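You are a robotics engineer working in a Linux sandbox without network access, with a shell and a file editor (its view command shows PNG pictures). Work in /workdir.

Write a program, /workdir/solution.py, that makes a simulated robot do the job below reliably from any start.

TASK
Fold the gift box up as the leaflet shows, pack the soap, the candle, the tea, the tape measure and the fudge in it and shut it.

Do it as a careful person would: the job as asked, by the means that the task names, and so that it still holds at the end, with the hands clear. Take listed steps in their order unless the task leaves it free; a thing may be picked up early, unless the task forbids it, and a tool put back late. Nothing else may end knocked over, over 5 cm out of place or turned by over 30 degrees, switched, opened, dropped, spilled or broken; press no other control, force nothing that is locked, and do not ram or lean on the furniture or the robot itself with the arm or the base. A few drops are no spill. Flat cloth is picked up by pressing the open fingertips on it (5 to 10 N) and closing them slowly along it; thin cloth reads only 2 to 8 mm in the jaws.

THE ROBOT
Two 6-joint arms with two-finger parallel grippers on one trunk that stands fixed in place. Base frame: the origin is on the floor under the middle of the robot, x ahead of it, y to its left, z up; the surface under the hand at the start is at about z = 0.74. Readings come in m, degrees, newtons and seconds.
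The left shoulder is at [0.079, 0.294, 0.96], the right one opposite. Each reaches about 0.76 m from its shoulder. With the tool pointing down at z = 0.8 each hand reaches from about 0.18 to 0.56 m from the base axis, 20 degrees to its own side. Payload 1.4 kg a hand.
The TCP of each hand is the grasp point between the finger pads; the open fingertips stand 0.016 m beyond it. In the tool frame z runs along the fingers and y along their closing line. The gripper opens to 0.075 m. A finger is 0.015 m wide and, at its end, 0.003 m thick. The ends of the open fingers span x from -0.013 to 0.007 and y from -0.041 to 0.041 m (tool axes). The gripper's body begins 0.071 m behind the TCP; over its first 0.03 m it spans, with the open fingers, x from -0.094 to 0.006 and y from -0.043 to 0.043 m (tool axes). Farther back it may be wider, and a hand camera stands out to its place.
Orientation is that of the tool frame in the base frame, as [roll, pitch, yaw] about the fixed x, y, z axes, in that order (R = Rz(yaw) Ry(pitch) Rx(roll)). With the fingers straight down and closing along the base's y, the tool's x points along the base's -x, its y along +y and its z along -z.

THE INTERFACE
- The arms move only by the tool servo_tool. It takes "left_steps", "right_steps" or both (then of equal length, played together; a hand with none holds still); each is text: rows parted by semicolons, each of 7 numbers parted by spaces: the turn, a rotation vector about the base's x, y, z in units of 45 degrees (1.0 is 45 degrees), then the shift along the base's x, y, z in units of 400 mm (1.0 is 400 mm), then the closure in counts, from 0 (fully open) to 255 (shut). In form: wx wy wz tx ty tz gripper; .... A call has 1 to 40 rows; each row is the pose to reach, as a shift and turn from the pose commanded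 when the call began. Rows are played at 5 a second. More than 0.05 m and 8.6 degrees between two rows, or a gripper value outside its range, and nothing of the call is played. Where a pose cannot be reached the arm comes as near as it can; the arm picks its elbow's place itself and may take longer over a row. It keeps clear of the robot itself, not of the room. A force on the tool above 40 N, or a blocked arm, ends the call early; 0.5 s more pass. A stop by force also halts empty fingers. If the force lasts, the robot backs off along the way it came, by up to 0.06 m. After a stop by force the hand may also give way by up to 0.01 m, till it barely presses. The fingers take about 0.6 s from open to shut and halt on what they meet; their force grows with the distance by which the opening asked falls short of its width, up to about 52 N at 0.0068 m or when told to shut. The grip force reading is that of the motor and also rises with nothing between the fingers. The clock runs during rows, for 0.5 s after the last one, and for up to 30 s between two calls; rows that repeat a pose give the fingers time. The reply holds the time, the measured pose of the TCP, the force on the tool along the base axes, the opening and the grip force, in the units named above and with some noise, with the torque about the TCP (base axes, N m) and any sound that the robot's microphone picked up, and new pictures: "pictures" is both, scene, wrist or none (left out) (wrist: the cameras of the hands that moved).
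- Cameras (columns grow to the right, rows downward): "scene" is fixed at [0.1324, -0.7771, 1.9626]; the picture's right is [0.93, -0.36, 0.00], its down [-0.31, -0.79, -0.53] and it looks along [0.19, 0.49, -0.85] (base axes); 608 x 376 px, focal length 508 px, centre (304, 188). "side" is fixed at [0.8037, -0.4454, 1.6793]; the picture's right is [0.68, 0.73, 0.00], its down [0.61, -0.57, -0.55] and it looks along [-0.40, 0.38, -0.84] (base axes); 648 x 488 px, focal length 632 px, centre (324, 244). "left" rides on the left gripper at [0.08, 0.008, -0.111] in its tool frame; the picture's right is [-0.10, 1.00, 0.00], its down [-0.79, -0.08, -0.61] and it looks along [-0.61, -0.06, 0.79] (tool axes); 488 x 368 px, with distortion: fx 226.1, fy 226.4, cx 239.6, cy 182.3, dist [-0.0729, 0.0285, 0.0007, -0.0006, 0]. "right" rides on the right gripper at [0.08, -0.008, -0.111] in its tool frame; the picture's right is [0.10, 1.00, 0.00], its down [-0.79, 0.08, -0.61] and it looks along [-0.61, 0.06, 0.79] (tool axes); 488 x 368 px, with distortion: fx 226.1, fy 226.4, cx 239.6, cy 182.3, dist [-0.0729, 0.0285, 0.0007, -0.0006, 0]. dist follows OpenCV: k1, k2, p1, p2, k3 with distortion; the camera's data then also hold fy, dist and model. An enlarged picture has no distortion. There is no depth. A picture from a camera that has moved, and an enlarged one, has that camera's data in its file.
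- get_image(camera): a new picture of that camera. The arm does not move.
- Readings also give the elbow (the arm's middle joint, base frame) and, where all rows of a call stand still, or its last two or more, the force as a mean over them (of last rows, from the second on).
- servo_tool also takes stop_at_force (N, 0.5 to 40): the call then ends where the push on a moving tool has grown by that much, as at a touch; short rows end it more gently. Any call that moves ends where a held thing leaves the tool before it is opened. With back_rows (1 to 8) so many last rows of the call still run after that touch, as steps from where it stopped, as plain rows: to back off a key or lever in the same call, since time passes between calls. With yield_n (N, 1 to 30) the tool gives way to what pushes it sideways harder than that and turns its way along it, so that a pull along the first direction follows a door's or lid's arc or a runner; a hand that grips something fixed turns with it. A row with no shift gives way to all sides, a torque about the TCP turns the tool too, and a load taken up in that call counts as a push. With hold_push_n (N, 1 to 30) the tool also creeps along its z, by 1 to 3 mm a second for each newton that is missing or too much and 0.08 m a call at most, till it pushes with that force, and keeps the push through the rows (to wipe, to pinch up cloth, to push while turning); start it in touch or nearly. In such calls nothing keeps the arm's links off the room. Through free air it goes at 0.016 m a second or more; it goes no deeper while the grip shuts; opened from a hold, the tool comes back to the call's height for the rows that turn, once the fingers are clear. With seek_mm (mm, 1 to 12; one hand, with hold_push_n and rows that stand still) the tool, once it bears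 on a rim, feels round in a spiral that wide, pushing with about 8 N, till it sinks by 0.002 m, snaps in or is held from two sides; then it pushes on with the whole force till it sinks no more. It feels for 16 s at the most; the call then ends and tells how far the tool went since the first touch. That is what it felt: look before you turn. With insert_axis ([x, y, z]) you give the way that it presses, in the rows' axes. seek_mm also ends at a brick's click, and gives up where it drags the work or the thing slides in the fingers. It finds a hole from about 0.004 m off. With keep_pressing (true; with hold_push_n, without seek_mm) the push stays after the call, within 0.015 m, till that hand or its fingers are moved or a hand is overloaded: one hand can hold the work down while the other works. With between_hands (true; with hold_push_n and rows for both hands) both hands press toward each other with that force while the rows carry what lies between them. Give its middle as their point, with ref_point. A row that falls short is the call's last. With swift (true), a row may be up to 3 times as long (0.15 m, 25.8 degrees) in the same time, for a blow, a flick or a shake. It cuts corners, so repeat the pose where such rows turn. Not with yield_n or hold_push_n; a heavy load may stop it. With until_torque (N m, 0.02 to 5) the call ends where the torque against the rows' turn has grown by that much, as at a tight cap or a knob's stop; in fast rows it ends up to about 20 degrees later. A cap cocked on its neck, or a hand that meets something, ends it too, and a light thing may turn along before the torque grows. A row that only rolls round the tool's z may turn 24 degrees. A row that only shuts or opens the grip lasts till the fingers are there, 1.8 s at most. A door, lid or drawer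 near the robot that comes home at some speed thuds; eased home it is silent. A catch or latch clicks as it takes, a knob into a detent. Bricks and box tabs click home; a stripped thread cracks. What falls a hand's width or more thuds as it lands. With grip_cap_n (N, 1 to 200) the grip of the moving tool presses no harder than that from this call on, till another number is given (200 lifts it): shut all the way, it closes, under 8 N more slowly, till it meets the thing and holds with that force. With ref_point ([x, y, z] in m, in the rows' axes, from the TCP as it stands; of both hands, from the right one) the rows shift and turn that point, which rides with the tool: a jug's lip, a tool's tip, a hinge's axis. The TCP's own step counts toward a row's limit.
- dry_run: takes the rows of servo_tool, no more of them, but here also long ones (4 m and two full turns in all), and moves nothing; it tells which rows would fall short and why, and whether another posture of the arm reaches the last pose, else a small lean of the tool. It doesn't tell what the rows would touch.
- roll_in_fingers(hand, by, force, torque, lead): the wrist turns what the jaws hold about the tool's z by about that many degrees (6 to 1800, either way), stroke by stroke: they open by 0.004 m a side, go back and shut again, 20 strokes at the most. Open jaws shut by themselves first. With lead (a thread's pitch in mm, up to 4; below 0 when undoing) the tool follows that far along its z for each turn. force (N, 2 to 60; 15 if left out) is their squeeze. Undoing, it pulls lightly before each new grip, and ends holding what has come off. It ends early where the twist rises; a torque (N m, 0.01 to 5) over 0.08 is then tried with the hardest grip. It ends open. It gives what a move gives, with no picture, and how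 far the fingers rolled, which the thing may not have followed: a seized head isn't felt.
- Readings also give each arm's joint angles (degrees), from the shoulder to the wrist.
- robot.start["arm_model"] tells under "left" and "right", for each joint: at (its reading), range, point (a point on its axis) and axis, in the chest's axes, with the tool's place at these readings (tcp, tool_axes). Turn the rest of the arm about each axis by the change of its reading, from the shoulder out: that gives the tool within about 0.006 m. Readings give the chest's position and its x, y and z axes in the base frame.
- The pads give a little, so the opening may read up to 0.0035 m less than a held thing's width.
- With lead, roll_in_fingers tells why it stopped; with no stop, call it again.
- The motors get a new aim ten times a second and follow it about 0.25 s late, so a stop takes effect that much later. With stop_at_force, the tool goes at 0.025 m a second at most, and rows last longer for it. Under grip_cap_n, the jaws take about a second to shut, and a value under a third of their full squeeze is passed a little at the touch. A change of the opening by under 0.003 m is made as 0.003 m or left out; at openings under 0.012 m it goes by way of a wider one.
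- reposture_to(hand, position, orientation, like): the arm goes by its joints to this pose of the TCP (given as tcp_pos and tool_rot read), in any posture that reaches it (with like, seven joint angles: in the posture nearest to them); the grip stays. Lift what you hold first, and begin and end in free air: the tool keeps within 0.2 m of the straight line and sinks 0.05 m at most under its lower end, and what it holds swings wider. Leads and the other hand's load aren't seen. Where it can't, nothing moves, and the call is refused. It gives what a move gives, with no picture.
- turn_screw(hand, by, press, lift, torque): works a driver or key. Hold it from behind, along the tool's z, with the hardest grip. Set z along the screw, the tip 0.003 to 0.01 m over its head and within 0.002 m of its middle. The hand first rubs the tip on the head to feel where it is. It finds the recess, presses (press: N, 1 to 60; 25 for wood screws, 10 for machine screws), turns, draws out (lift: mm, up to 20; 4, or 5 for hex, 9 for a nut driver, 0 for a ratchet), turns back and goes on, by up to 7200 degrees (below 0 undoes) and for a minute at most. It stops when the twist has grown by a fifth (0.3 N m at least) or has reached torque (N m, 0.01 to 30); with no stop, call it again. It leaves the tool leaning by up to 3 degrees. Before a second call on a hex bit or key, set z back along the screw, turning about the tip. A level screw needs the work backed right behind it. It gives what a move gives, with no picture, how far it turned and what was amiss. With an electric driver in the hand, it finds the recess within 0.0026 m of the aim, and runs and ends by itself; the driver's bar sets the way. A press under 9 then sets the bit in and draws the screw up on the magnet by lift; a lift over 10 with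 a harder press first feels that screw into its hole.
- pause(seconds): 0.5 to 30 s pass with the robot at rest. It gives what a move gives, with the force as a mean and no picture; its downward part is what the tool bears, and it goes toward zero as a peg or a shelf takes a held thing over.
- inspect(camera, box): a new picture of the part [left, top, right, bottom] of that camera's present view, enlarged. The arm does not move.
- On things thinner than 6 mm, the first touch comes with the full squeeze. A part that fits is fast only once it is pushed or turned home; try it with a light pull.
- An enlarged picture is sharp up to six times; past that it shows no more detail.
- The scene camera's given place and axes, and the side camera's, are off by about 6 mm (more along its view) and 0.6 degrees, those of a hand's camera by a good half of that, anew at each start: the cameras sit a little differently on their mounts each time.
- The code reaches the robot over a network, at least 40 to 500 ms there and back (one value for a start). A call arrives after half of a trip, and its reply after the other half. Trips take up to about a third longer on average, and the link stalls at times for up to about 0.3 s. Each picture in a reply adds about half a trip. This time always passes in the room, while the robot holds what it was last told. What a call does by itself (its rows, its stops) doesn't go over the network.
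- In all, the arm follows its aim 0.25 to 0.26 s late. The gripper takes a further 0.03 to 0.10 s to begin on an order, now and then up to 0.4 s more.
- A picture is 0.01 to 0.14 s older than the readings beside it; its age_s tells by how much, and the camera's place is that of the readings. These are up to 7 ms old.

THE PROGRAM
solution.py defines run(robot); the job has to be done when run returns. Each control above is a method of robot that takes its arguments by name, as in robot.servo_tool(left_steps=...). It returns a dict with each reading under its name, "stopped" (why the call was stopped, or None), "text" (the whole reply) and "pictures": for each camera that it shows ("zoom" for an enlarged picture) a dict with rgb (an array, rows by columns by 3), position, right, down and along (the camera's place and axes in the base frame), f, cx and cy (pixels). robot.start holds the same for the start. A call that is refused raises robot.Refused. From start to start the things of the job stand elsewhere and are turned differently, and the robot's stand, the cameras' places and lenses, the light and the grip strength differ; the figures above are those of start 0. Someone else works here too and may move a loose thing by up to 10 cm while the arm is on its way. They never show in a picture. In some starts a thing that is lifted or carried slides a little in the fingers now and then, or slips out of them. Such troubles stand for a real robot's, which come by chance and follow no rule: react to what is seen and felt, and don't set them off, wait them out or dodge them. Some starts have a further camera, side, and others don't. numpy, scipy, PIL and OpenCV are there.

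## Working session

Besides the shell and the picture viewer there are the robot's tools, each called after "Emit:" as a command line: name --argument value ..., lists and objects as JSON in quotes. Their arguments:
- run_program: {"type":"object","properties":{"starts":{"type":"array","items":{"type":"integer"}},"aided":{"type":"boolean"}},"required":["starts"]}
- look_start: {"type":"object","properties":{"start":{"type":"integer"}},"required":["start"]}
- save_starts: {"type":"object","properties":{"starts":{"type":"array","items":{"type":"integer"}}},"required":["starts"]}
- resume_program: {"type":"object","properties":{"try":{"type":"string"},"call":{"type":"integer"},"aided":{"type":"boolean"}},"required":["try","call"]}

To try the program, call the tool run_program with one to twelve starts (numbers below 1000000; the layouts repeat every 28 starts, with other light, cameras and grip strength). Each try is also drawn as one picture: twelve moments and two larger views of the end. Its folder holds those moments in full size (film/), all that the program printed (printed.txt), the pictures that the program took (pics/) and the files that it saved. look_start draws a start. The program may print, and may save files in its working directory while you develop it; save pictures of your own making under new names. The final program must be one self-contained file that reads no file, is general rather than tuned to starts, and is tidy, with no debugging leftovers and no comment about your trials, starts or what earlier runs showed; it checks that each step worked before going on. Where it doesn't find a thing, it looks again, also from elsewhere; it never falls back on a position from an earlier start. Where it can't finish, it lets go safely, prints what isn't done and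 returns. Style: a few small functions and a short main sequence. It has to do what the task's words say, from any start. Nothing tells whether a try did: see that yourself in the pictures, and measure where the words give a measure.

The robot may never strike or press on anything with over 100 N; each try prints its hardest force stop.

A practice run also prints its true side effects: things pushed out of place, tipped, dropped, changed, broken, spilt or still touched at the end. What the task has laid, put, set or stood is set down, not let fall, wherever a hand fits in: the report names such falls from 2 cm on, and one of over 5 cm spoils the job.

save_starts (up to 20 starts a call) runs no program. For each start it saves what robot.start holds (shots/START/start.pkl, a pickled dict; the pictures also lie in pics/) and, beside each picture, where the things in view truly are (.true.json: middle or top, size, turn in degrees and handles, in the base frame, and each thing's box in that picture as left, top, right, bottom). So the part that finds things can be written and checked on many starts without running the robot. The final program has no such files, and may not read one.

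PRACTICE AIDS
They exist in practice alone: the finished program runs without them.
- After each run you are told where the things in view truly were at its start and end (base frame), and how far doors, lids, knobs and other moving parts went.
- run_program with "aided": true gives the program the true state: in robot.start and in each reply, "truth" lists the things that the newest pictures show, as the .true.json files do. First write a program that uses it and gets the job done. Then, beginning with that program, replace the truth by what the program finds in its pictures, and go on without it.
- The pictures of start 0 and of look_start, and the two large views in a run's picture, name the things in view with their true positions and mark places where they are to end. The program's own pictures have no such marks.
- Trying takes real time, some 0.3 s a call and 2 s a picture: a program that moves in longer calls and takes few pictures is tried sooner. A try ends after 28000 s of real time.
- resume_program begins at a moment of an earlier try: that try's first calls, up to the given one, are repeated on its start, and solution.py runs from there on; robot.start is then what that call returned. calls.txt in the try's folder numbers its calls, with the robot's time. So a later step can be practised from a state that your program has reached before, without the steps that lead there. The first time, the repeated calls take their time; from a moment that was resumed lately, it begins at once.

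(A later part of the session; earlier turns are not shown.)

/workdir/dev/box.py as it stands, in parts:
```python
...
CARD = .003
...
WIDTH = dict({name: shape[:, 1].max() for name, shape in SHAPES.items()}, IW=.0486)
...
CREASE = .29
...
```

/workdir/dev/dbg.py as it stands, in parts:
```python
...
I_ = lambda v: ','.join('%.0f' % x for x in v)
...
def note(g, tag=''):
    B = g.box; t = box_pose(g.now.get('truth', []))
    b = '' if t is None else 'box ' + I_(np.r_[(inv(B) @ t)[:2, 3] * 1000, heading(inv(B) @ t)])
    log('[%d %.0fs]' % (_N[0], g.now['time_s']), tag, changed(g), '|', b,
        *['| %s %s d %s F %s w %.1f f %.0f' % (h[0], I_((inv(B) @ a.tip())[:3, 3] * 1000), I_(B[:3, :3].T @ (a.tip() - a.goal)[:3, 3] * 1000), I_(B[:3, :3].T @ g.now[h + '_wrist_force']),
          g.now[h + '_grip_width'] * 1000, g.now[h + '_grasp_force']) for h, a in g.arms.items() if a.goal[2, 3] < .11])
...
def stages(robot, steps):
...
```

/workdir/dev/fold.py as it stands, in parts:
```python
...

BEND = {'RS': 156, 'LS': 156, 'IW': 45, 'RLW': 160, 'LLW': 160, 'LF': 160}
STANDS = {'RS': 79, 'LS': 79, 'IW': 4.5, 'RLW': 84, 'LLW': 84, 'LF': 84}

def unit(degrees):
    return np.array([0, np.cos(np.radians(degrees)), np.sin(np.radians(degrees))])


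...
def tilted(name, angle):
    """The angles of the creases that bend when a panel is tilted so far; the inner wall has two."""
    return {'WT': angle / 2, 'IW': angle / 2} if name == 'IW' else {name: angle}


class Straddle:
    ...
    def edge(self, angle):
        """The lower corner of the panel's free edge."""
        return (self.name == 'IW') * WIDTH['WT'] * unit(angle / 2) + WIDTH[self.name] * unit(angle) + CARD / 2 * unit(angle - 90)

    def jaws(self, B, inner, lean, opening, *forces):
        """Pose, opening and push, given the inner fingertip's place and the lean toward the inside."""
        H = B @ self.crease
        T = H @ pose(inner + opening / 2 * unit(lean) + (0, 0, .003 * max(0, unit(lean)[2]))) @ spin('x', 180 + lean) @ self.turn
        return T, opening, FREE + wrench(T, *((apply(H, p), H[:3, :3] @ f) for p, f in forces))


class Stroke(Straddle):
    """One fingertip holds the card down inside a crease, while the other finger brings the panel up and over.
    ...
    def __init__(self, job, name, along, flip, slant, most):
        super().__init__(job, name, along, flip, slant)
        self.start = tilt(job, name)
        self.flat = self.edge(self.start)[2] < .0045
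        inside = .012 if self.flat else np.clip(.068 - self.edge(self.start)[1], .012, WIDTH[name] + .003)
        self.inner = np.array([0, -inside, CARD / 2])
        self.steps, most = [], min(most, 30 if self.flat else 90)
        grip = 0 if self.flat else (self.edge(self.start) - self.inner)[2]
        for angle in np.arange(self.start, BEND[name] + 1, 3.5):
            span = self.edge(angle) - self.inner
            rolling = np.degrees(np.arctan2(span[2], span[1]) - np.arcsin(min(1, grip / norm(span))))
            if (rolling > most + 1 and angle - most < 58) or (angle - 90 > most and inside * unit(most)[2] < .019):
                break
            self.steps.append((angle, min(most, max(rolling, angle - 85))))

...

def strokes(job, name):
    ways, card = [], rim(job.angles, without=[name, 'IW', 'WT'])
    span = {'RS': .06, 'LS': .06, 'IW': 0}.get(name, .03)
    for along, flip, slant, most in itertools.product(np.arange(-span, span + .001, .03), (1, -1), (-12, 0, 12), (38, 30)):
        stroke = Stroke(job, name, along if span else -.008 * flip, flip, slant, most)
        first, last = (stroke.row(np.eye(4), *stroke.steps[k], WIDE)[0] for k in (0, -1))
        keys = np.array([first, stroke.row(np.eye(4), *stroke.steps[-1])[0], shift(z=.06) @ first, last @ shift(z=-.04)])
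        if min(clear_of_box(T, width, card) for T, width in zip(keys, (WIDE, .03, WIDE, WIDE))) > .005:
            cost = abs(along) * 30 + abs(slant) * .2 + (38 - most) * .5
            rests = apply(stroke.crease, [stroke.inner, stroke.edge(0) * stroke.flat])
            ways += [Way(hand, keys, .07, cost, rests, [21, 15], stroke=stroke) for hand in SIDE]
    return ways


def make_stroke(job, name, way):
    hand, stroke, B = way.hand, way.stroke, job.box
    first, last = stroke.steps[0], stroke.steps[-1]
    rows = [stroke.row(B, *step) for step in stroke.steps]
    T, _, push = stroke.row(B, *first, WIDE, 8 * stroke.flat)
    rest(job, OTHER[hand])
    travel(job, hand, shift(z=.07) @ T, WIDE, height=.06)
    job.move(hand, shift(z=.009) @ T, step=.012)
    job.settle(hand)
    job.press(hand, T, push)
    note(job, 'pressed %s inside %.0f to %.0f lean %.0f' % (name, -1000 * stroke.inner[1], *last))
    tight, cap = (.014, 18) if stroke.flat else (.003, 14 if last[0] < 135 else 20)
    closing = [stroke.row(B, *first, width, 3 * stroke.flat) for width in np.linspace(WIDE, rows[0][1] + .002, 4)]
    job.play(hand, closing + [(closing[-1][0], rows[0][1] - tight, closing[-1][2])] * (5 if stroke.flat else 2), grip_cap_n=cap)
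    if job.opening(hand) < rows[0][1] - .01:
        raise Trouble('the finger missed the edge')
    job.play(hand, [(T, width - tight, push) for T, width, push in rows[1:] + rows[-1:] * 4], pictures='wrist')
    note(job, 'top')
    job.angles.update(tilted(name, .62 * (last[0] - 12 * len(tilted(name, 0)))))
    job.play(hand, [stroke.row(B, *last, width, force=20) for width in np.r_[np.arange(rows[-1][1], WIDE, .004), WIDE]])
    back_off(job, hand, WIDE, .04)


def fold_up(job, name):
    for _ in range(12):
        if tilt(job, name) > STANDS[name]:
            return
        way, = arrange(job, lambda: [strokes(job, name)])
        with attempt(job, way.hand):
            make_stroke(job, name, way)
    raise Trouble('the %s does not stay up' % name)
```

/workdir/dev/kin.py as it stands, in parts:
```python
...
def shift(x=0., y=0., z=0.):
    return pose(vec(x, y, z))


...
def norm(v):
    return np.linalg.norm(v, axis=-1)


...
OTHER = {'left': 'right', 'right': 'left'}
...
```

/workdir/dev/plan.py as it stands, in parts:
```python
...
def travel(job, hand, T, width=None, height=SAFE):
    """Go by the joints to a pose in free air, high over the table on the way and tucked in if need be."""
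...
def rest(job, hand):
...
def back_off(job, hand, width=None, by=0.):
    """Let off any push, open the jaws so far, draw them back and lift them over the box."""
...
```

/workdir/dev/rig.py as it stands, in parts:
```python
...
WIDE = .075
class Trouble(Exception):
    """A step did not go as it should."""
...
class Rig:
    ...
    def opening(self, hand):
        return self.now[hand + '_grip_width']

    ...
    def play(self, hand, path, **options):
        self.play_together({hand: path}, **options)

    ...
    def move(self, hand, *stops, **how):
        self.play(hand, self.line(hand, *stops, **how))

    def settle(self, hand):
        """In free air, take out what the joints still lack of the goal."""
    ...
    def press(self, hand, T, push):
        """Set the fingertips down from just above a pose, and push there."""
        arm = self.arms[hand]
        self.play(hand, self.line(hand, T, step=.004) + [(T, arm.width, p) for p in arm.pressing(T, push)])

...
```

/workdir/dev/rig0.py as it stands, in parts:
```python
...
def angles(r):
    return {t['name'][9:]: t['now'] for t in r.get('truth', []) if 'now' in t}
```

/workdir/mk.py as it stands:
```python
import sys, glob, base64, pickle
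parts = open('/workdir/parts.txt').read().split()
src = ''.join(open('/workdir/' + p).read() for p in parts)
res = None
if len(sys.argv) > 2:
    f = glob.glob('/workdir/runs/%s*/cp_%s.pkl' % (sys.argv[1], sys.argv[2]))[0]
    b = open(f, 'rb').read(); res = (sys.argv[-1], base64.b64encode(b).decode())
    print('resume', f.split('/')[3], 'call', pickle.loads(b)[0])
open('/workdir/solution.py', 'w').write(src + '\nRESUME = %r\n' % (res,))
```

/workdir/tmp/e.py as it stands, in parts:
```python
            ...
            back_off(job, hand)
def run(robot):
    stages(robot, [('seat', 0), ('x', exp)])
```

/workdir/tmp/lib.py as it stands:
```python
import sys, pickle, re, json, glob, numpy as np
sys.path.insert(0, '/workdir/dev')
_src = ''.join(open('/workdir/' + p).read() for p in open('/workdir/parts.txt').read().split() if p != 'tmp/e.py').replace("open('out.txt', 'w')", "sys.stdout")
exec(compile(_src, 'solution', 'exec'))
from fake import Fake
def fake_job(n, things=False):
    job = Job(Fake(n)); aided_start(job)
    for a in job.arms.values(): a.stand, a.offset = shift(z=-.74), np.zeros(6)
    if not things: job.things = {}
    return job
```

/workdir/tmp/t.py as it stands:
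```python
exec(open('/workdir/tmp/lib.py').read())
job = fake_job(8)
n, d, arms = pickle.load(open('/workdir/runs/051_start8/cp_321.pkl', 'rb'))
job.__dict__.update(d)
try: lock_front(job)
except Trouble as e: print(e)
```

```bash
cd /workdir; python3 - <<'EOF'
s = open('dev/fold.py').read()
s = s.replace("'RLW': 160, 'LLW': 160, 'LF': 160}", "'RLW': 170, 'LLW': 170, 'LF': 162}").replace("'RLW': 84, 'LLW': 84, 'LF': 84}", "'RLW': 87, 'LLW': 87, 'LF': 80}")
i, j = s.index("        inside = .012 if self.flat"), s.index("def strokes(job, name)")
s = s[:i] + '''        free = WIDE - self.edge(self.start)[1]
        inside = max(.012, free / 2 - .002) if self.flat else np.clip(free - .008, .012, WIDTH[name] + .008)
        self.inner = np.array([0, -inside, CARD / 2])
        self.steps, most = [], min(most, 30 if self.flat else 90)
        grip = 0 if self.flat else (self.edge(self.start) - self.inner)[2]
        for angle in np.arange(self.start, BEND[name] + 1.75, 3.5):
            span, over = self.edge(angle) - self.inner, .8 * WIDTH[name] * unit(angle) + CARD / 2 * unit(angle - 90) - self.inner
            rolling = np.degrees(np.arctan2(span[2], span[1]) - np.arcsin(min(1, grip / norm(span))))
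            if (rolling > most + 1 and angle - most < 58) or (angle - 90 > most and (inside * unit(most)[2] < .019 or inside < WIDTH[name] * unit(180 - angle)[1] + .005)):
                break
            lean = min(most, max(rolling, angle - 85))
            self.steps.append((angle, lean if angle < 130 else min(lean, np.degrees(np.arctan2(over[2], over[1])))))

    def touch(self, angle, lean):
        """Where the outer finger meets the panel."""
        beyond = (self.edge(angle) - self.inner) @ unit(lean + 90) / (unit(angle) @ unit(lean + 90))
        return self.edge(angle) - unit(angle) * (beyond if angle - 90 > lean else 0)

    def row(self, B, angle, lean, opening=None, force=23):
        outer, bend = self.touch(angle, lean), min(1, (angle - self.start) / 12)
        lift = CREASE / norm(outer) * bend * unit(angle + 90)
        return self.jaws(B, self.inner, lean, opening or (outer - self.inner) @ unit(lean), (outer, lift), (self.inner, (0, -4 * bend, -force) - lift))


''' + s[j:]
i, j = s.index("    T, _, push = stroke.row(B, *first, WIDE"), s.index("def fold_up")
s = s[:i] + '''    T, _, push = stroke.row(B, first[0], -stroke.flat, WIDE)
    rest(job, OTHER[hand])
    travel(job, hand, shift(z=.07) @ T, WIDE, height=.06)
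    job.move(hand, shift(z=.009) @ T, step=.012)
    job.settle(hand)
    job.press(hand, T, push)
    note(job, 'pressed %s inside %.0f to %.0f lean %.0f' % (name, -1000 * stroke.inner[1], *last))
    if stroke.flat:
        tight, cap = .014, 18
        closing = [(T, width, push) for width in np.r_[np.linspace(WIDE, rows[0][1], 5), [rows[0][1] - tight] * 5]]
    else:
        tight, cap = .003, 14 if last[0] < 135 else 20
        closing = [stroke.row(B, *first, width) for width in np.linspace(WIDE, rows[0][1], 4)]
        closing += [(rows[0][0], rows[0][1] - .006, rows[0][2])] * 2
    job.play(hand, closing, grip_cap_n=cap)
    note(job, 'closed')
    if job.opening(hand) < rows[0][1] - .01:
        raise Trouble('the finger missed the edge')
    job.play(hand, [(T, width - tight, push) for T, width, push in rows[1:] + rows[-1:] * 4], pictures='wrist')
    note(job, 'top')
    job.angles.update(tilted(name, .6 * (last[0] - 12 * len(tilted(name, 0)))))
    steepest = max(stroke.steps, key=lambda step: step[::-1])
    undo = rows[:stroke.steps.index(steepest):-2]
    job.play(hand, undo + [stroke.row(B, *steepest, width, 20) for width in np.r_[np.arange(stroke.row(B, *steepest)[1], WIDE, .004), WIDE]])
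    back_off(job, hand, WIDE, .04)


''' + s[j:]
s = s.replace('''        first, last = (stroke.row(np.eye(4), *stroke.steps[k], WIDE)[0] for k in (0, -1))
        keys = np.array([first, stroke.row(np.eye(4), *stroke.steps[-1])[0],''', '''        steepest = max(stroke.steps, key=lambda step: step[::-1])
        first, last = (stroke.row(np.eye(4), *step, WIDE)[0] for step in (stroke.steps[0], steepest))
        keys = np.array([first, stroke.row(np.eye(4), *steepest)[0],''')
open('dev/fold.py', 'w').write(s)
open('tmp/e.py', 'w').write('''def run(robot):
    stages(robot, [('seat', 0), ('LLW', lambda j: fold_up(j,'LLW')), ('RLW', lambda j: fold_up(j,'RLW')), ('LF', lambda j: fold_up(j,'LF'))])
''')
open('tmp/t.py', 'w').write('''exec(open('/workdir/tmp/lib.py').read())
job = fake_job(8)
for name in ('RLW', 'RS', 'LF'):
  for most in (30, 38):
    for start in (0, 10, 25, 35, 50, 65, 85):
        job.angles[name] = start
        s = Stroke(job, name, 0, 1, 0, most)
        print(name, most, start, 'inside %.0f' % (-1000 * s.inner[1]), [I_(x) for x in s.steps[::5] + s.steps[-1:]], round(1000 * s.row(np.eye(4), *s.steps[-1])[1]))
''')
EOF
python3 tmp/t.py | head -28; python3 mk.py 057 seat
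```

```text
RLW 30 0 inside 16 ['0,-3', '18,10', '35,22', '46,30'] 52
RLW 30 10 inside 27 ['10,0', '28,10', '45,21', '59,29'] 59
RLW 30 25 inside 30 ['25,0', '42,10', '60,19', '78,28', '81,30'] 52
RLW 30 35 inside 33 ['35,0', '52,9', '70,17', '88,24', '105,30', '119,30'] 30
RLW 30 50 inside 40 ['50,0', '68,7', '85,12', '102,18', '120,30', '138,30', '148,30'] 24
RLW 30 65 inside 48 ['65,0', '82,4', '100,15', '118,30', '135,30', '152,30', '170,18', '170,18'] 18
RLW 30 85 inside 48 ['85,0', '102,18', '120,30', '138,30', '155,30', '169,20'] 18
RLW 38 0 inside 16 ['0,-3', '18,10', '35,22', '46,30'] 52
RLW 38 10 inside 27 ['10,0', '28,10', '45,21', '62,31', '73,38'] 54
RLW 38 25 inside 30 ['25,0', '42,10', '60,19', '78,28', '95,37', '112,38', '126,38'] 25
RLW 38 35 inside 33 ['35,0', '52,9', '70,17', '88,24', '105,30', '122,38', '133,38'] 25
RLW 38 50 inside 40 ['50,0', '68,7', '85,12', '102,18', '120,35', '138,38', '148,38'] 23
RLW 38 65 inside 48 ['65,0', '82,4', '100,15', '118,32', '135,38', '152,36', '170,18', '170,18'] 18
RLW 38 85 inside 48 ['85,0', '102,18', '120,35', '138,38', '155,34', '169,20'] 18
RS 30 0 inside 12 ['0,-3', '18,11', '35,26', '38,29'] 58
RS 30 10 inside 18 ['10,0', '28,13', '45,26', '52,30'] 61
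RS 30 25 inside 22 ['25,0', '42,12', '60,24', '70,30'] 56
RS 30 35 inside 26 ['35,-0', '52,11', '70,21', '84,29'] 51
RS 30 50 inside 34 ['50,-0', '68,8', '85,15', '102,20', '120,30', '120,30'] 30
RS 30 65 inside 45 ['65,0', '82,5', '100,15', '118,30', '135,30', '142,30'] 30
RS 30 85 inside 57 ['85,0', '102,18', '120,30', '138,30', '155,30', '155,30'] 30
RS 38 0 inside 12 ['0,-3', '18,11', '35,26', '38,29'] 58
RS 38 10 inside 18 ['10,0', '28,13', '45,26', '62,38', '62,38'] 59
RS 38 25 inside 22 ['25,0', '42,12', '60,24', '78,35', '81,38'] 53
RS 38 35 inside 26 ['35,-0', '52,11', '70,21', '88,31', '105,38', '122,38', '126,38'] 23
RS 38 50 inside 34 ['50,-0', '68,8', '85,15', '102,20', '120,35', '127,38'] 28
RS 38 65 inside 45 ['65,0', '82,5', '100,15', '118,32', '135,38', '142,38'] 29
RS 38 85 inside 57 ['85,0', '102,18', '120,35', '138,38', '155,37', '155,37'] 28
resume 057_start8 call 378
```

```bash
cd /workdir; ls; wc -l dev/*.py tmp/e.py; cat tmp/e.py; cat parts.txt; cat mk.py
```

```text
dev
mk.py
mont.py
old
parts.txt
pics
runs
shots
show.sh
solution.py
start0
tmp
   19 dev/aid.py
   50 dev/box.py
   79 dev/dbg.py
   34 dev/fake.py
  128 dev/fold.py
    9 dev/job.py
  148 dev/kin.py
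   77 dev/model0.py
   81 dev/pack.py
  193 dev/plan.py
  162 dev/rig.py
   54 dev/rig0.py
   88 dev/slide.py
   13 dev/things.py
  182 dev/tray.py
    2 tmp/e.py
 1319 total
def run(robot):
    stages(robot, [('seat', 0), ('LLW', lambda j: fold_up(j,'LLW')), ('RLW', lambda j: fold_up(j,'RLW')), ('LF', lambda j: fold_up(j,'LF'))])
dev/kin.py dev/rig.py dev/box.py dev/things.py dev/plan.py dev/slide.py dev/fold.py dev/tray.py dev/pack.py dev/job.py dev/dbg.py dev/aid.py tmp/e.py
import sys, glob, base64, pickle
parts = open('/workdir/parts.txt').read().split()
src = ''.join(open('/workdir/' + p).read() for p in parts)
res = None
if len(sys.argv) > 2:
    f = glob.glob('/workdir/runs/%s*/cp_%s.pkl' % (sys.argv[1], sys.argv[2]))[0]
    b = open(f, 'rb').read(); res = (sys.argv[-1], base64.b64encode(b).decode())
    print('resume', f.split('/')[3], 'call', pickle.loads(b)[0])
open('/workdir/solution.py', 'w').write(src + '\nRESUME = %r\n' % (res,))
```

Emit:
resume_program --try "runs/057_start8" --call 378 --aided true

```text
start 8: the program crashed; ended at 950 s after 7 calls; force stops 0; side effects: none; picture: runs/059_start8/film.png
truly, at the start (base frame, m): gift box middle [0.424, 0.001, 0.741], turned -173.0 degrees; soap middle [0.319, 0.248, 0.75], turned 177.0 degrees; gift box inside top [0.424, -0.001, 0.743], turned -173.0 degrees; candle middle [0.412, 0.268, 0.75], turned 73.0 degrees; tea middle [0.542, 0.242, 0.75], turned -84.0 degrees; tape measure middle [0.35, -0.38, 0.749], turned 42.0 degrees; fudge middle [0.391, -0.501, 0.75], turned 57.0 degrees; gift box right lid wing middle [0.353, -0.241, 0.741], turned to 0.0 degrees (shut 90.0, open 0.0); gift box right back ear middle [0.329, -0.128, 0.741], turned to 0.0 degrees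 (shut 90.0, open 0.0); gift box lid middle [0.453, -0.224, 0.741], turned to 0.0 degrees (shut 90.0, open 0.0); gift box back wall middle [0.439, -0.114, 0.741], turned to -0.0 degrees (shut 90.0, open 0.0); gift box right side middle [0.313, -0.013, 0.741], turned to 0.0 degrees (shut 90.0, open 0.0); gift box lid flap middle [0.467, -0.33, 0.741], turned to 0.0 degrees (shut 90.0, open 0.0); gift box left lid wing middle [0.554, -0.214, 0.741], turned to 0.0 degrees (shut 90.0, open 0.0); gift box left back ear middle [0.549, -0.099, 0.741], turned to 0.0 degrees (shut 90.0, open 0.0); gift box left side middle [0.534, 0.016, 0.741], turned to 0.0 degrees (shut 90.0, open 0.0)
truly, at the end (base frame, m): gift box middle [0.402, 0.034, 0.741], turned 178.0 degrees; soap middle [0.402, 0.567, 0.75], turned -150.0 degrees; gift box inside top [0.402, 0.033, 0.743], turned 178.0 degrees; candle middle [0.313, 0.562, 0.75], turned 29.0 degrees; tape measure middle [0.47, -0.558, 0.749], turned -31.0 degrees; fudge middle [0.391, -0.501, 0.75], turned 57.0 degrees; gift box left front ear middle [0.462, 0.121, 0.766], turned to 89.6 degrees (shut 90.0, open 0.0); gift box wall top middle [0.404, 0.123, 0.79], turned to 90.8 degrees (shut 90.0, open 0.0); gift box left side middle [0.488, 0.032, 0.766], turned to 89.2 degrees (shut 90.0, open 0.0); gift box lid middle [0.395, -0.193, 0.741], turned to -0.0 degrees (shut 90.0, open 0.0); gift box inner wall middle [0.404, 0.119, 0.766], turned to 88.3 degrees (shut 90.0, open 0.0); gift box front wall middle [0.404, 0.126, 0.766], turned to 89.4 degrees (shut 90.0, open 0.0); gift box lid flap middle [0.392, -0.299, 0.742], turned to 0.4 degrees (shut 90.0, open 0.0); gift box left lid wing middle [0.496, -0.199, 0.742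], turned to 0.6 degrees (shut 90.0, open 0.0); gift box right lid wing middle [0.294, -0.193, 0.742], turned to 0.5 degrees (shut 90.0, open 0.0); gift box left back ear middle [0.459, -0.059, 0.766], turned to 81.9 degrees (shut 90.0, open 0.0)
truly, parts that move: gift box right lid wing turns from 90 (shut) to 0 (open) degrees: 0 at the start, 0 to 0.5 on the way, 0.5 at the end; gift box right back ear turns from 90 (shut) to 0 (open) degrees: 0 at the start, 0 to 82.3 on the way, 82.3 at the end; gift box lid turns from 90 (shut) to 0 (open) degrees: 0 at the start, 0 to 0.1 on the way, -0 at the end; gift box back wall turns from 90 (shut) to 0 (open) degrees: -0 at the start, -0.1 to -0 on the way, -0.1 at the end; gift box right side turns from 90 (shut) to 0 (open) degrees: 0 at the start, 0 to 89.3 on the way, 89.3 at the end; gift box lid flap turns from 90 (shut) to 0 (open) degrees: 0 at the start, 0 to 0.4 on the way, 0.4 at the end; gift box left lid wing turns from 90 (shut) to 0 (open) degrees: 0 at the start, 0 to 0.6 on the way, 0.6 at the end; gift box left back ear turns from 90 (shut) to 0 (open) degrees: 0 at the start, 0 to 82.1 on the way, 81.9 at the end
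Traceback (most recent call last):
  File "solution.py", line 1154, in run
    stages(robot, [('seat', 0), ('LLW', lambda j: fold_up(j,'LLW')), ('RLW', lambda j: fold_up(j,'RLW')), ('LF', lambda j: fold_up(j,'LF'))])
    ~~~~~~^^^^^^^^^^^^^^^^^^^^^^^^^^^^^^^^^^^^^^^^^^^^^^^^^^^^^^^^^^^^^^^^^^^^^^^^^^^^^^^^^^^^^^^^^^^^^^^^^^^^^^^^^^^^^^^^^^^^^^^^^^^^^^^^^^^
  File "solution.py", line 1131, in stages
    step(g); checkpoint(g, name)
    ~~~~^^^
  File "solution.py", line 1154, in <lambda>
    stages(robot, [('seat', 0), ('LLW', lambda j: fold_up(j,'LLW')), ('RLW', lambda j: fold_up(j,'RLW')), ('LF', lambda j: fold_up(j,'LF'))])
                                                  ~~~~~~~^^^^^^^^^
  File "solution.py", line 781, in fold_up
    make_stroke(job, name, way)
    ~~~~~~~~~~~^^^^^^^^^^^^^^^^
  File "solution.py", line 748, in make_stroke
    T, _, push = stroke.row(B, first[0], -stroke.flat, WIDE)
                                         ^^^^^^^^^^^^
TypeError: The numpy boolean negative, the `-` operator, is not supported, use the `~` operator or the logical_not function instead.
```

```bash
cd /workdir; cat dev/kin.py dev/rig.py dev/box.py dev/things.py
```

```text
import contextlib
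import itertools
import re

import cv2
import numpy as np
from scipy.ndimage import generate_binary_structure, map_coordinates, minimum_filter
from scipy.spatial.transform import Rotation

# ---------------------------------------------------------------- poses (all of these take arrays of them)


def rot(axis, angle):
    c, s = np.cos(angle), np.sin(angle)
    k, i, j = {'x': (0, 1, 2), 'y': (1, 2, 0), 'z': (2, 0, 1)}[axis]
    R = np.zeros(np.shape(angle) + (3, 3))
    R[..., k, k], R[..., i, i], R[..., j, j], R[..., j, i], R[..., i, j] = 1, c, c, s, -s
    return R


def pose(p=(0, 0, 0), R=np.eye(3)):
    T = np.zeros(np.broadcast_shapes(np.shape(p)[:-1], np.shape(R)[:-2]) + (4, 4))
    T[..., :3, :3], T[..., :3, 3], T[..., 3, 3] = R, p, 1
    return T


def vec(*parts):
    return np.stack(np.broadcast_arrays(*parts), -1).astype(float)


def shift(x=0., y=0., z=0.):
    return pose(vec(x, y, z))


def spin(axis, degrees):
    return pose(R=rot(axis, np.radians(degrees)))


def planar(x, y, degrees):
    return shift(x, y) @ spin('z', degrees)


def heading(T):
    return np.degrees(np.arctan2(T[..., 1, 0], T[..., 0, 0]))


def wrap(degrees, period=360):
    return (degrees + period / 2) % period - period / 2


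def inv(T):
    R = np.swapaxes(T[..., :3, :3], -1, -2)
    return pose(-(R @ T[..., :3, 3:])[..., 0], R)


def apply(T, P):
    P = np.asarray(P, float)
    if P.ndim == 1:
        return T[..., :3, :3] @ P + T[..., :3, 3]
    return P @ np.swapaxes(T[..., :3, :3], -1, -2) + T[..., None, :3, 3]


def norm(v):
    return np.linalg.norm(v, axis=-1)


def rotvec(R):
    return Rotation.from_matrix(R).as_rotvec()


def twist(x):
    return pose(x[:3], Rotation.from_rotvec(x[3:]).as_matrix())


def between(A, B, t):
    turn = Rotation.from_rotvec(t * rotvec(B[:3, :3] @ A[:3, :3].T)).as_matrix()
    return pose(A[:3, 3] + t * (B[:3, 3] - A[:3, 3]), turn @ A[:3, :3])


def apart(A, B):
    return np.array([norm(A[:3, 3] - B[:3, 3]), norm(rotvec(B[:3, :3] @ A[:3, :3].T))])


# ---------------------------------------------------------------- the arms' geometry

SIDE = {'left': 1, 'right': -1}
OTHER = {'left': 'right', 'right': 'left'}
SHOULDER = {hand: np.array([.06, .3 * side, .96]) for hand, side in SIDE.items()}
LINKS = [('z', None), ('y', (.02, 0, 0)), ('y', (0, 0, .264)), ('y', (.245, 0, .06)), ('x', (0, 0, -.074)), ('z', (0, 0, 0))]
LIMITS = np.radians([[-148, -88, -88, -178, -88, -118], [148, 118, 85, -2, 88, 118]])
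DOWN = spin('y', 180)
FLANGE = shift(-.044, 0, -.1663) @ DOWN
TIP = shift(.001, 0, .015)
MASSES = [(1, (0, 0, .13), 1.47), (2, (.12, 0, .054), .98), (3, (0, 0, -.054), .47), (4, (0, 0, -.01), .4), (5, (0, 0, -.07), .6)]


def joints(hand, reading):
    q, s = reading[hand + '_joint angles'], SIDE[hand]
    return np.radians([-s * q[0], q[1], q[3] - 90, q[4] - 90, s * (q[5] - 90), s * q[6]])


def frames(hand, q):
    T, out = np.eye(4), []
    for i, (axis, offset) in enumerate(LINKS):
        T = T @ pose(offset or SHOULDER[hand], rot(axis, q[..., i]))
        out.append(T)
    return out


def fk(hand, q):
    return frames(hand, q)[-1] @ FLANGE


def jacobian(hand, q):
    """How the fingertips shift and turn with each joint."""
    F = frames(hand, q)
    tip = (F[-1] @ FLANGE @ TIP)[..., :3, 3]
    axes = [T[..., :3, 'xyz'.index(link[0])] for T, link in zip(F, LINKS)]
    return np.stack([np.concatenate([np.cross(a, tip - T[..., :3, 3]), a], -1) for a, T in zip(axes, F)], -1)


def ik(hand, T):
    """Joint angles for tool poses; where the arm is too short, it is stretched out."""
    W = T @ inv(FLANGE)
    x, y, z = np.moveaxis(W[..., :3, 3] - SHOULDER[hand], -1, 0)
    swing = np.arctan2(y, x)
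    M = rot('z', -swing) @ W[..., :3, :3]
    pitch = np.arctan2(M[..., 0, 2], M[..., 2, 2])
    r, h = np.hypot(x, y) - .02 + .074 * np.sin(pitch), z + .074 * np.cos(pitch)
    upper, lower, d = .264, np.hypot(.245, .06), np.hypot(r, h)
    lift = np.pi / 2 - np.arctan2(h, r) - np.arccos(np.clip((upper ** 2 + d ** 2 - lower ** 2) / (2 * upper * d), -1, 1))
    fore = np.arctan2(.06, .245) - np.arctan2(h - upper * np.cos(lift), r - upper * np.sin(lift))
    return vec(swing, lift, fore - lift, pitch - fore, -np.arcsin(np.clip(M[..., 1, 2], -1, 1)), np.arctan2(M[..., 1, 0], M[..., 1, 1]))


def leeway(q):
    """How far (degrees) joint angles lie inside the arm's range, a straight elbow being its end."""
    return np.degrees(np.minimum(np.minimum(q - LIMITS[0], LIMITS[1] - q).min(-1), (q[..., 2] + 1.2) / 2))


def gravity_torque(hand, q):
    F, tau = frames(hand, q), np.zeros(6)
    for i, centre, mass in MASSES:
        p = apply(F[i], centre)
        for j in range(1, i + 1):
            a, d = F[j][:3, 'xyz'.index(LINKS[j][0])], p - F[j][:3, 3]
            tau[j] += 9.81 * mass * (a[1] * d[0] - a[0] * d[1])
    return tau


# ---------------------------------------------------------------- moving the soft arms

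STIFFNESS = np.array([80., 80, 80, 10, 10, 10])
PLAY = np.radians([.15, .06, 0, .05, .11, .15])
SAG = np.radians([0, .06, .05, .7, 1., 0])
DROOP = np.radians([0, .1, .25, 0, 0, 0])
FREE = np.zeros(6)
WIDE = .075


class Trouble(Exception):
    """A step did not go as it should."""


class Slipped(Trouble):
    """What lay between the jaws has left them."""


def down(force):
    return np.array([0, 0, -force, 0, 0, 0.])


def wrench(T, *forces):
    """Forces, as pairs of point and force, summed up about the fingertips."""
    return sum(np.r_[f, np.cross(p - T[:3, 3], f)] for p, f in forces)


def giving(hand, q, push):
    """How far the joints give under a push, and what part that is of the most that the robot lets them trail."""
    J = jacobian(hand, q)
    give = push @ J / STIFFNESS
    lag = (J @ give[..., None])[..., 0]
    return give, np.maximum(norm(lag[..., :3]) / .108, norm(lag[..., 3:]) / .31)


class Arm:
    """One arm. Poses are those of the fingertips, in a frame whose z = 0 is the table top."""

    def __init__(self, hand, reading):
        self.hand, self.width = hand, WIDE
        self.stand, self.offset = shift(z=-.74), np.zeros(6)
        self.q = joints(hand, reading)
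        self.restart()

    def restart(self):
        self.aim, self.sent = self.q.copy(), fk(self.hand, self.q)
        self.way = self.lead = self.push = self.trim = FREE
        self.goal = self.tip()

    def place(self, q):
        return self.stand @ fk(self.hand, q + self.offset) @ TIP

    def solve(self, T):
        return ik(self.hand, inv(self.stand) @ T @ inv(TIP)) - self.offset

    def bent(self):
        return self.q - PLAY * self.way + SAG * (gravity_torque(self.hand, self.q) - self.push @ jacobian(self.hand, self.q))

    def pressing(self, T, push):
        """Pushes that build up to the one given: the fingertips first sink straight in, so that they do not skid."""
        J = jacobian(self.hand, self.solve(T))
        sinking = np.linalg.solve(J / STIFFNESS @ J.T + 1e-7 * np.eye(6), down(.007))
        return [sinking / 2, sinking, *np.linspace(sinking, push, 5), push]

    def tip(self):
        return self.place(self.bent())

    def command(self, T, push):
        """The pose to ask for, so that the joints, which trail and give, get to T and push so hard there."""
        q = self.solve(T)
        weight = gravity_torque(self.hand, q)
        q = q - SAG * weight + self.trim
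        moves = abs(q - self.aim) > .001
        friction = np.radians([.26, .15 + .13 * abs(weight[1]), .95, .75, .62, .48])
        self.way = np.where(moves, np.sign(q - self.aim), self.way)
        self.lead = self.lead + np.clip(self.way - self.lead, *(np.array([-1, 1]) * (.7 if push.any() else 2)))
        self.aim, self.goal, self.push = np.where(moves, q, self.aim), T, push
        give, strain = giving(self.hand, self.aim, push)
        return fk(self.hand, np.clip(self.aim + self.lead * (friction + PLAY) - DROOP + give / max(1, strain), *LIMITS))

    def row(self, T, width):
        step = np.r_[rotvec(T[:3, :3] @ self.sent[:3, :3].T) / (np.pi / 4), (T - self.sent)[:3, 3] / .4]
        return ' '.join('%.5f' % v for v in step) + ' %d' % round(255 * np.clip(1 - width / WIDE, 0, 1))


class Rig:
    def __init__(self, robot):
        self.robot, self.now = robot, robot.start
        self.arms = {hand: Arm(hand, self.now) for hand in SIDE}

    def take(self, reading):
        self.now = reading
        for hand, arm in self.arms.items():
            arm.q = joints(hand, reading)

    def wait(self, seconds):
        self.take(self.robot.pause(seconds=seconds))

    def opening(self, hand):
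        return self.now[hand + '_grip_width']

    def force(self, hand):
        return np.array(self.now[hand + '_wrist_force'])

    def play(self, hand, path, **options):
        self.play_together({hand: path}, **options)

    def play_together(self, paths, **options):
        """One row for each (pose, opening, push) of the paths; rows that are too long are split."""
        arms = [self.arms[hand] for hand in paths]
        rows, last = [], [arm.sent for arm in arms]
        for steps in zip(*paths.values()):
            asked = [arm.command(T, push) for arm, (T, _, push) in zip(arms, steps)]
            n = 1 + int(np.max([apart(A, B) / (.048, .145) for A, B in zip(last, asked)]))
            rows += [[(between(A, B, (k + 1) / n), step[1]) for A, B, step in zip(last, asked, steps)] for k in range(n)]
            last = asked
        for k in range(0, len(rows), 40):
            self.send(dict(zip(arms, zip(*rows[k:k + 40]))), options if k + 40 >= len(rows) else {})

    def send(self, rows, options):
        steps = {arm.hand + '_steps': '; '.join(arm.row(*row) for row in rows[arm]) for arm in rows}
        self.take(self.robot.servo_tool(**steps, **options))
        short = re.search(r'as far as the arm can: row (\d+)', self.now['text'])
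        for arm, own in rows.items():
            arm.sent, arm.width = own[int(short[1]) - 1 if short else -1]
        if 'now the measured one' in self.now['text']:
            for arm in self.arms.values():
                arm.restart()
        if self.now['stopped'] or short and int(short[1]) < len(own):
            raise (Slipped if 'left the tool' in self.now['text'] else Trouble)(self.now['stopped'] or 'a move fell short')

    def line(self, hand, *stops, step=.03, width=None, push=FREE, hold=0):
        """The path that leads straight from one pose to the next."""
        arm, path = self.arms[hand], []
        for A, B in zip((arm.goal,) + stops, stops):
            n = 1 + int((apart(A, B) / (step, min(.12, step * 12))).max())
            path += [(between(A, B, (k + 1) / n), arm.width if width is None else width, push) for k in range(n)]
        return path + path[-1:] * hold

    def move(self, hand, *stops, **how):
        self.play(hand, self.line(hand, *stops, **how))

    def settle(self, hand):
        """In free air, take out what the joints still lack of the goal."""
        arm = self.arms[hand]
        for _ in range(2):
            if (apart(arm.tip(), arm.goal) < (.0012, .012)).all():
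                break
            lack = arm.solve(arm.goal) - arm.bent()
            arm.trim = arm.trim + np.where(abs(lack) > .0015, np.clip(lack, -.02, .02), 0)
            self.play(hand, [(arm.goal, arm.width, FREE)] * 2)

    def press(self, hand, T, push):
        """Set the fingertips down from just above a pose, and push there."""
        arm = self.arms[hand]
        self.play(hand, self.line(hand, T, step=.004) + [(T, arm.width, p) for p in arm.pressing(T, push)])

    def grip(self, hand, width, rows=3, **options):
        arm = self.arms[hand]
        self.play(hand, [(arm.goal, width, arm.push)] * rows, **options)


# ---------------------------------------------------------------- the box


def mirrored(points):
    return [(-x, y) for x, y in points[::-1]]


def both(*points):
    return list(points) + mirrored(points)


# The flat blank in mm, x to the box's right and y toward the lid: parent, hinge, outward heading, outline.
PANELS = {
    'base': (None, (0, 0), 90, both((86.5, -91.7), (86.5, 91.6))),
    'FW': ('base', (0, -91.7), -90, both((88, -140.5), (88, -91.7))),
    'WT': ('FW', (0, -140.5), -90, both((85, -147.4), (87, -140.5))),
    'IW': ('WT', (0, -147.4), -90, both((32, -196), (33, -199), (64, -199), (65, -196), (81, -196), (84.5, -147.4))),
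    'BW': ('base', (0, 91.6), 90, both((88, 91.6), (88, 140.7))),
    'LID': ('BW', (0, 140.7), 90, both((82, 140.7), (82, 313.6))),
    'LF': ('LID', (0, 313.6), 90, both((78, 313.6), (66, 354))),
    'RS': ('base', (86.5, 0), 0, [(86.5, -90), (135.6, -90), (135.6, 90), (86.5, 90)]),
    'RFE': ('RS', (112, -88), -90, [(90, -150), (124, -150), (134, -130), (134, -88), (90, -88)]),
    'RBE': ('RS', (112, 88), 90, [(90, 88), (134, 88), (134, 125), (124, 146), (90, 146)]),
    'RLW': ('LID', (82, 242), 0, [(82, 147), (96, 152), (110, 168), (122, 192), (122, 292), (82, 308)]),
}
PANELS.update({'L' + name[1:]: (parent.replace('RS', 'LS'), (-x, y), 180 - way, mirrored(shape))
               for name, (parent, (x, y), way, shape) in PANELS.items() if name[0] == 'R'})
CARD = .003
HINGES = {name: planar(x / 1000, y / 1000, way - 90) @ shift(z=CARD / 2) for name, (_, (x, y), way, _) in PANELS.items()}
SHAPES = {name: apply(inv(HINGES[name]), vec(*np.transpose(p[3]) / 1000, CARD / 2)) for name, p in PANELS.items()}
WIDTH = dict({name: shape[:, 1].max() for name, shape in SHAPES.items()}, IW=.0486)
BALANCE = (0, .062, 0)
CREASE = .29


def folded(angles):
    """Each panel's frame in the box's: on its crease, x along that, y out along the panel, z to its inside."""
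    out = {'base': HINGES['base']}
    for name, (parent, *_) in list(PANELS.items())[1:]:
        out[name] = out[parent] @ inv(HINGES[parent]) @ HINGES[name] @ spin('x', angles[name])
    return out


def rim(angles, step=.02, without=()):
    """Points along the edges of all panels."""
    return np.vstack([apply(T, np.linspace(a, b, 1 + int(norm(b - a) / step), endpoint=False))
                      for name, T in folded(angles).items() if name not in without
                      for a, b in zip(SHAPES[name], np.roll(SHAPES[name], -1, 0))])


# ---------------------------------------------------------------- the things to pack


class Thing:
    def __init__(self, length, width, alike=180, squeeze=12):
        self.length, self.width, self.alike, self.squeeze = length, width, alike, squeeze
        self.radius = np.hypot(length, width) / 2


THINGS = {'soap': Thing(.07, .045), 'tea': Thing(.066, .048), 'candle': Thing(.054, .054, 15),
          'tape measure': Thing(.05, .048, 90), 'fudge': Thing(.072, .036, squeeze=6)}
```

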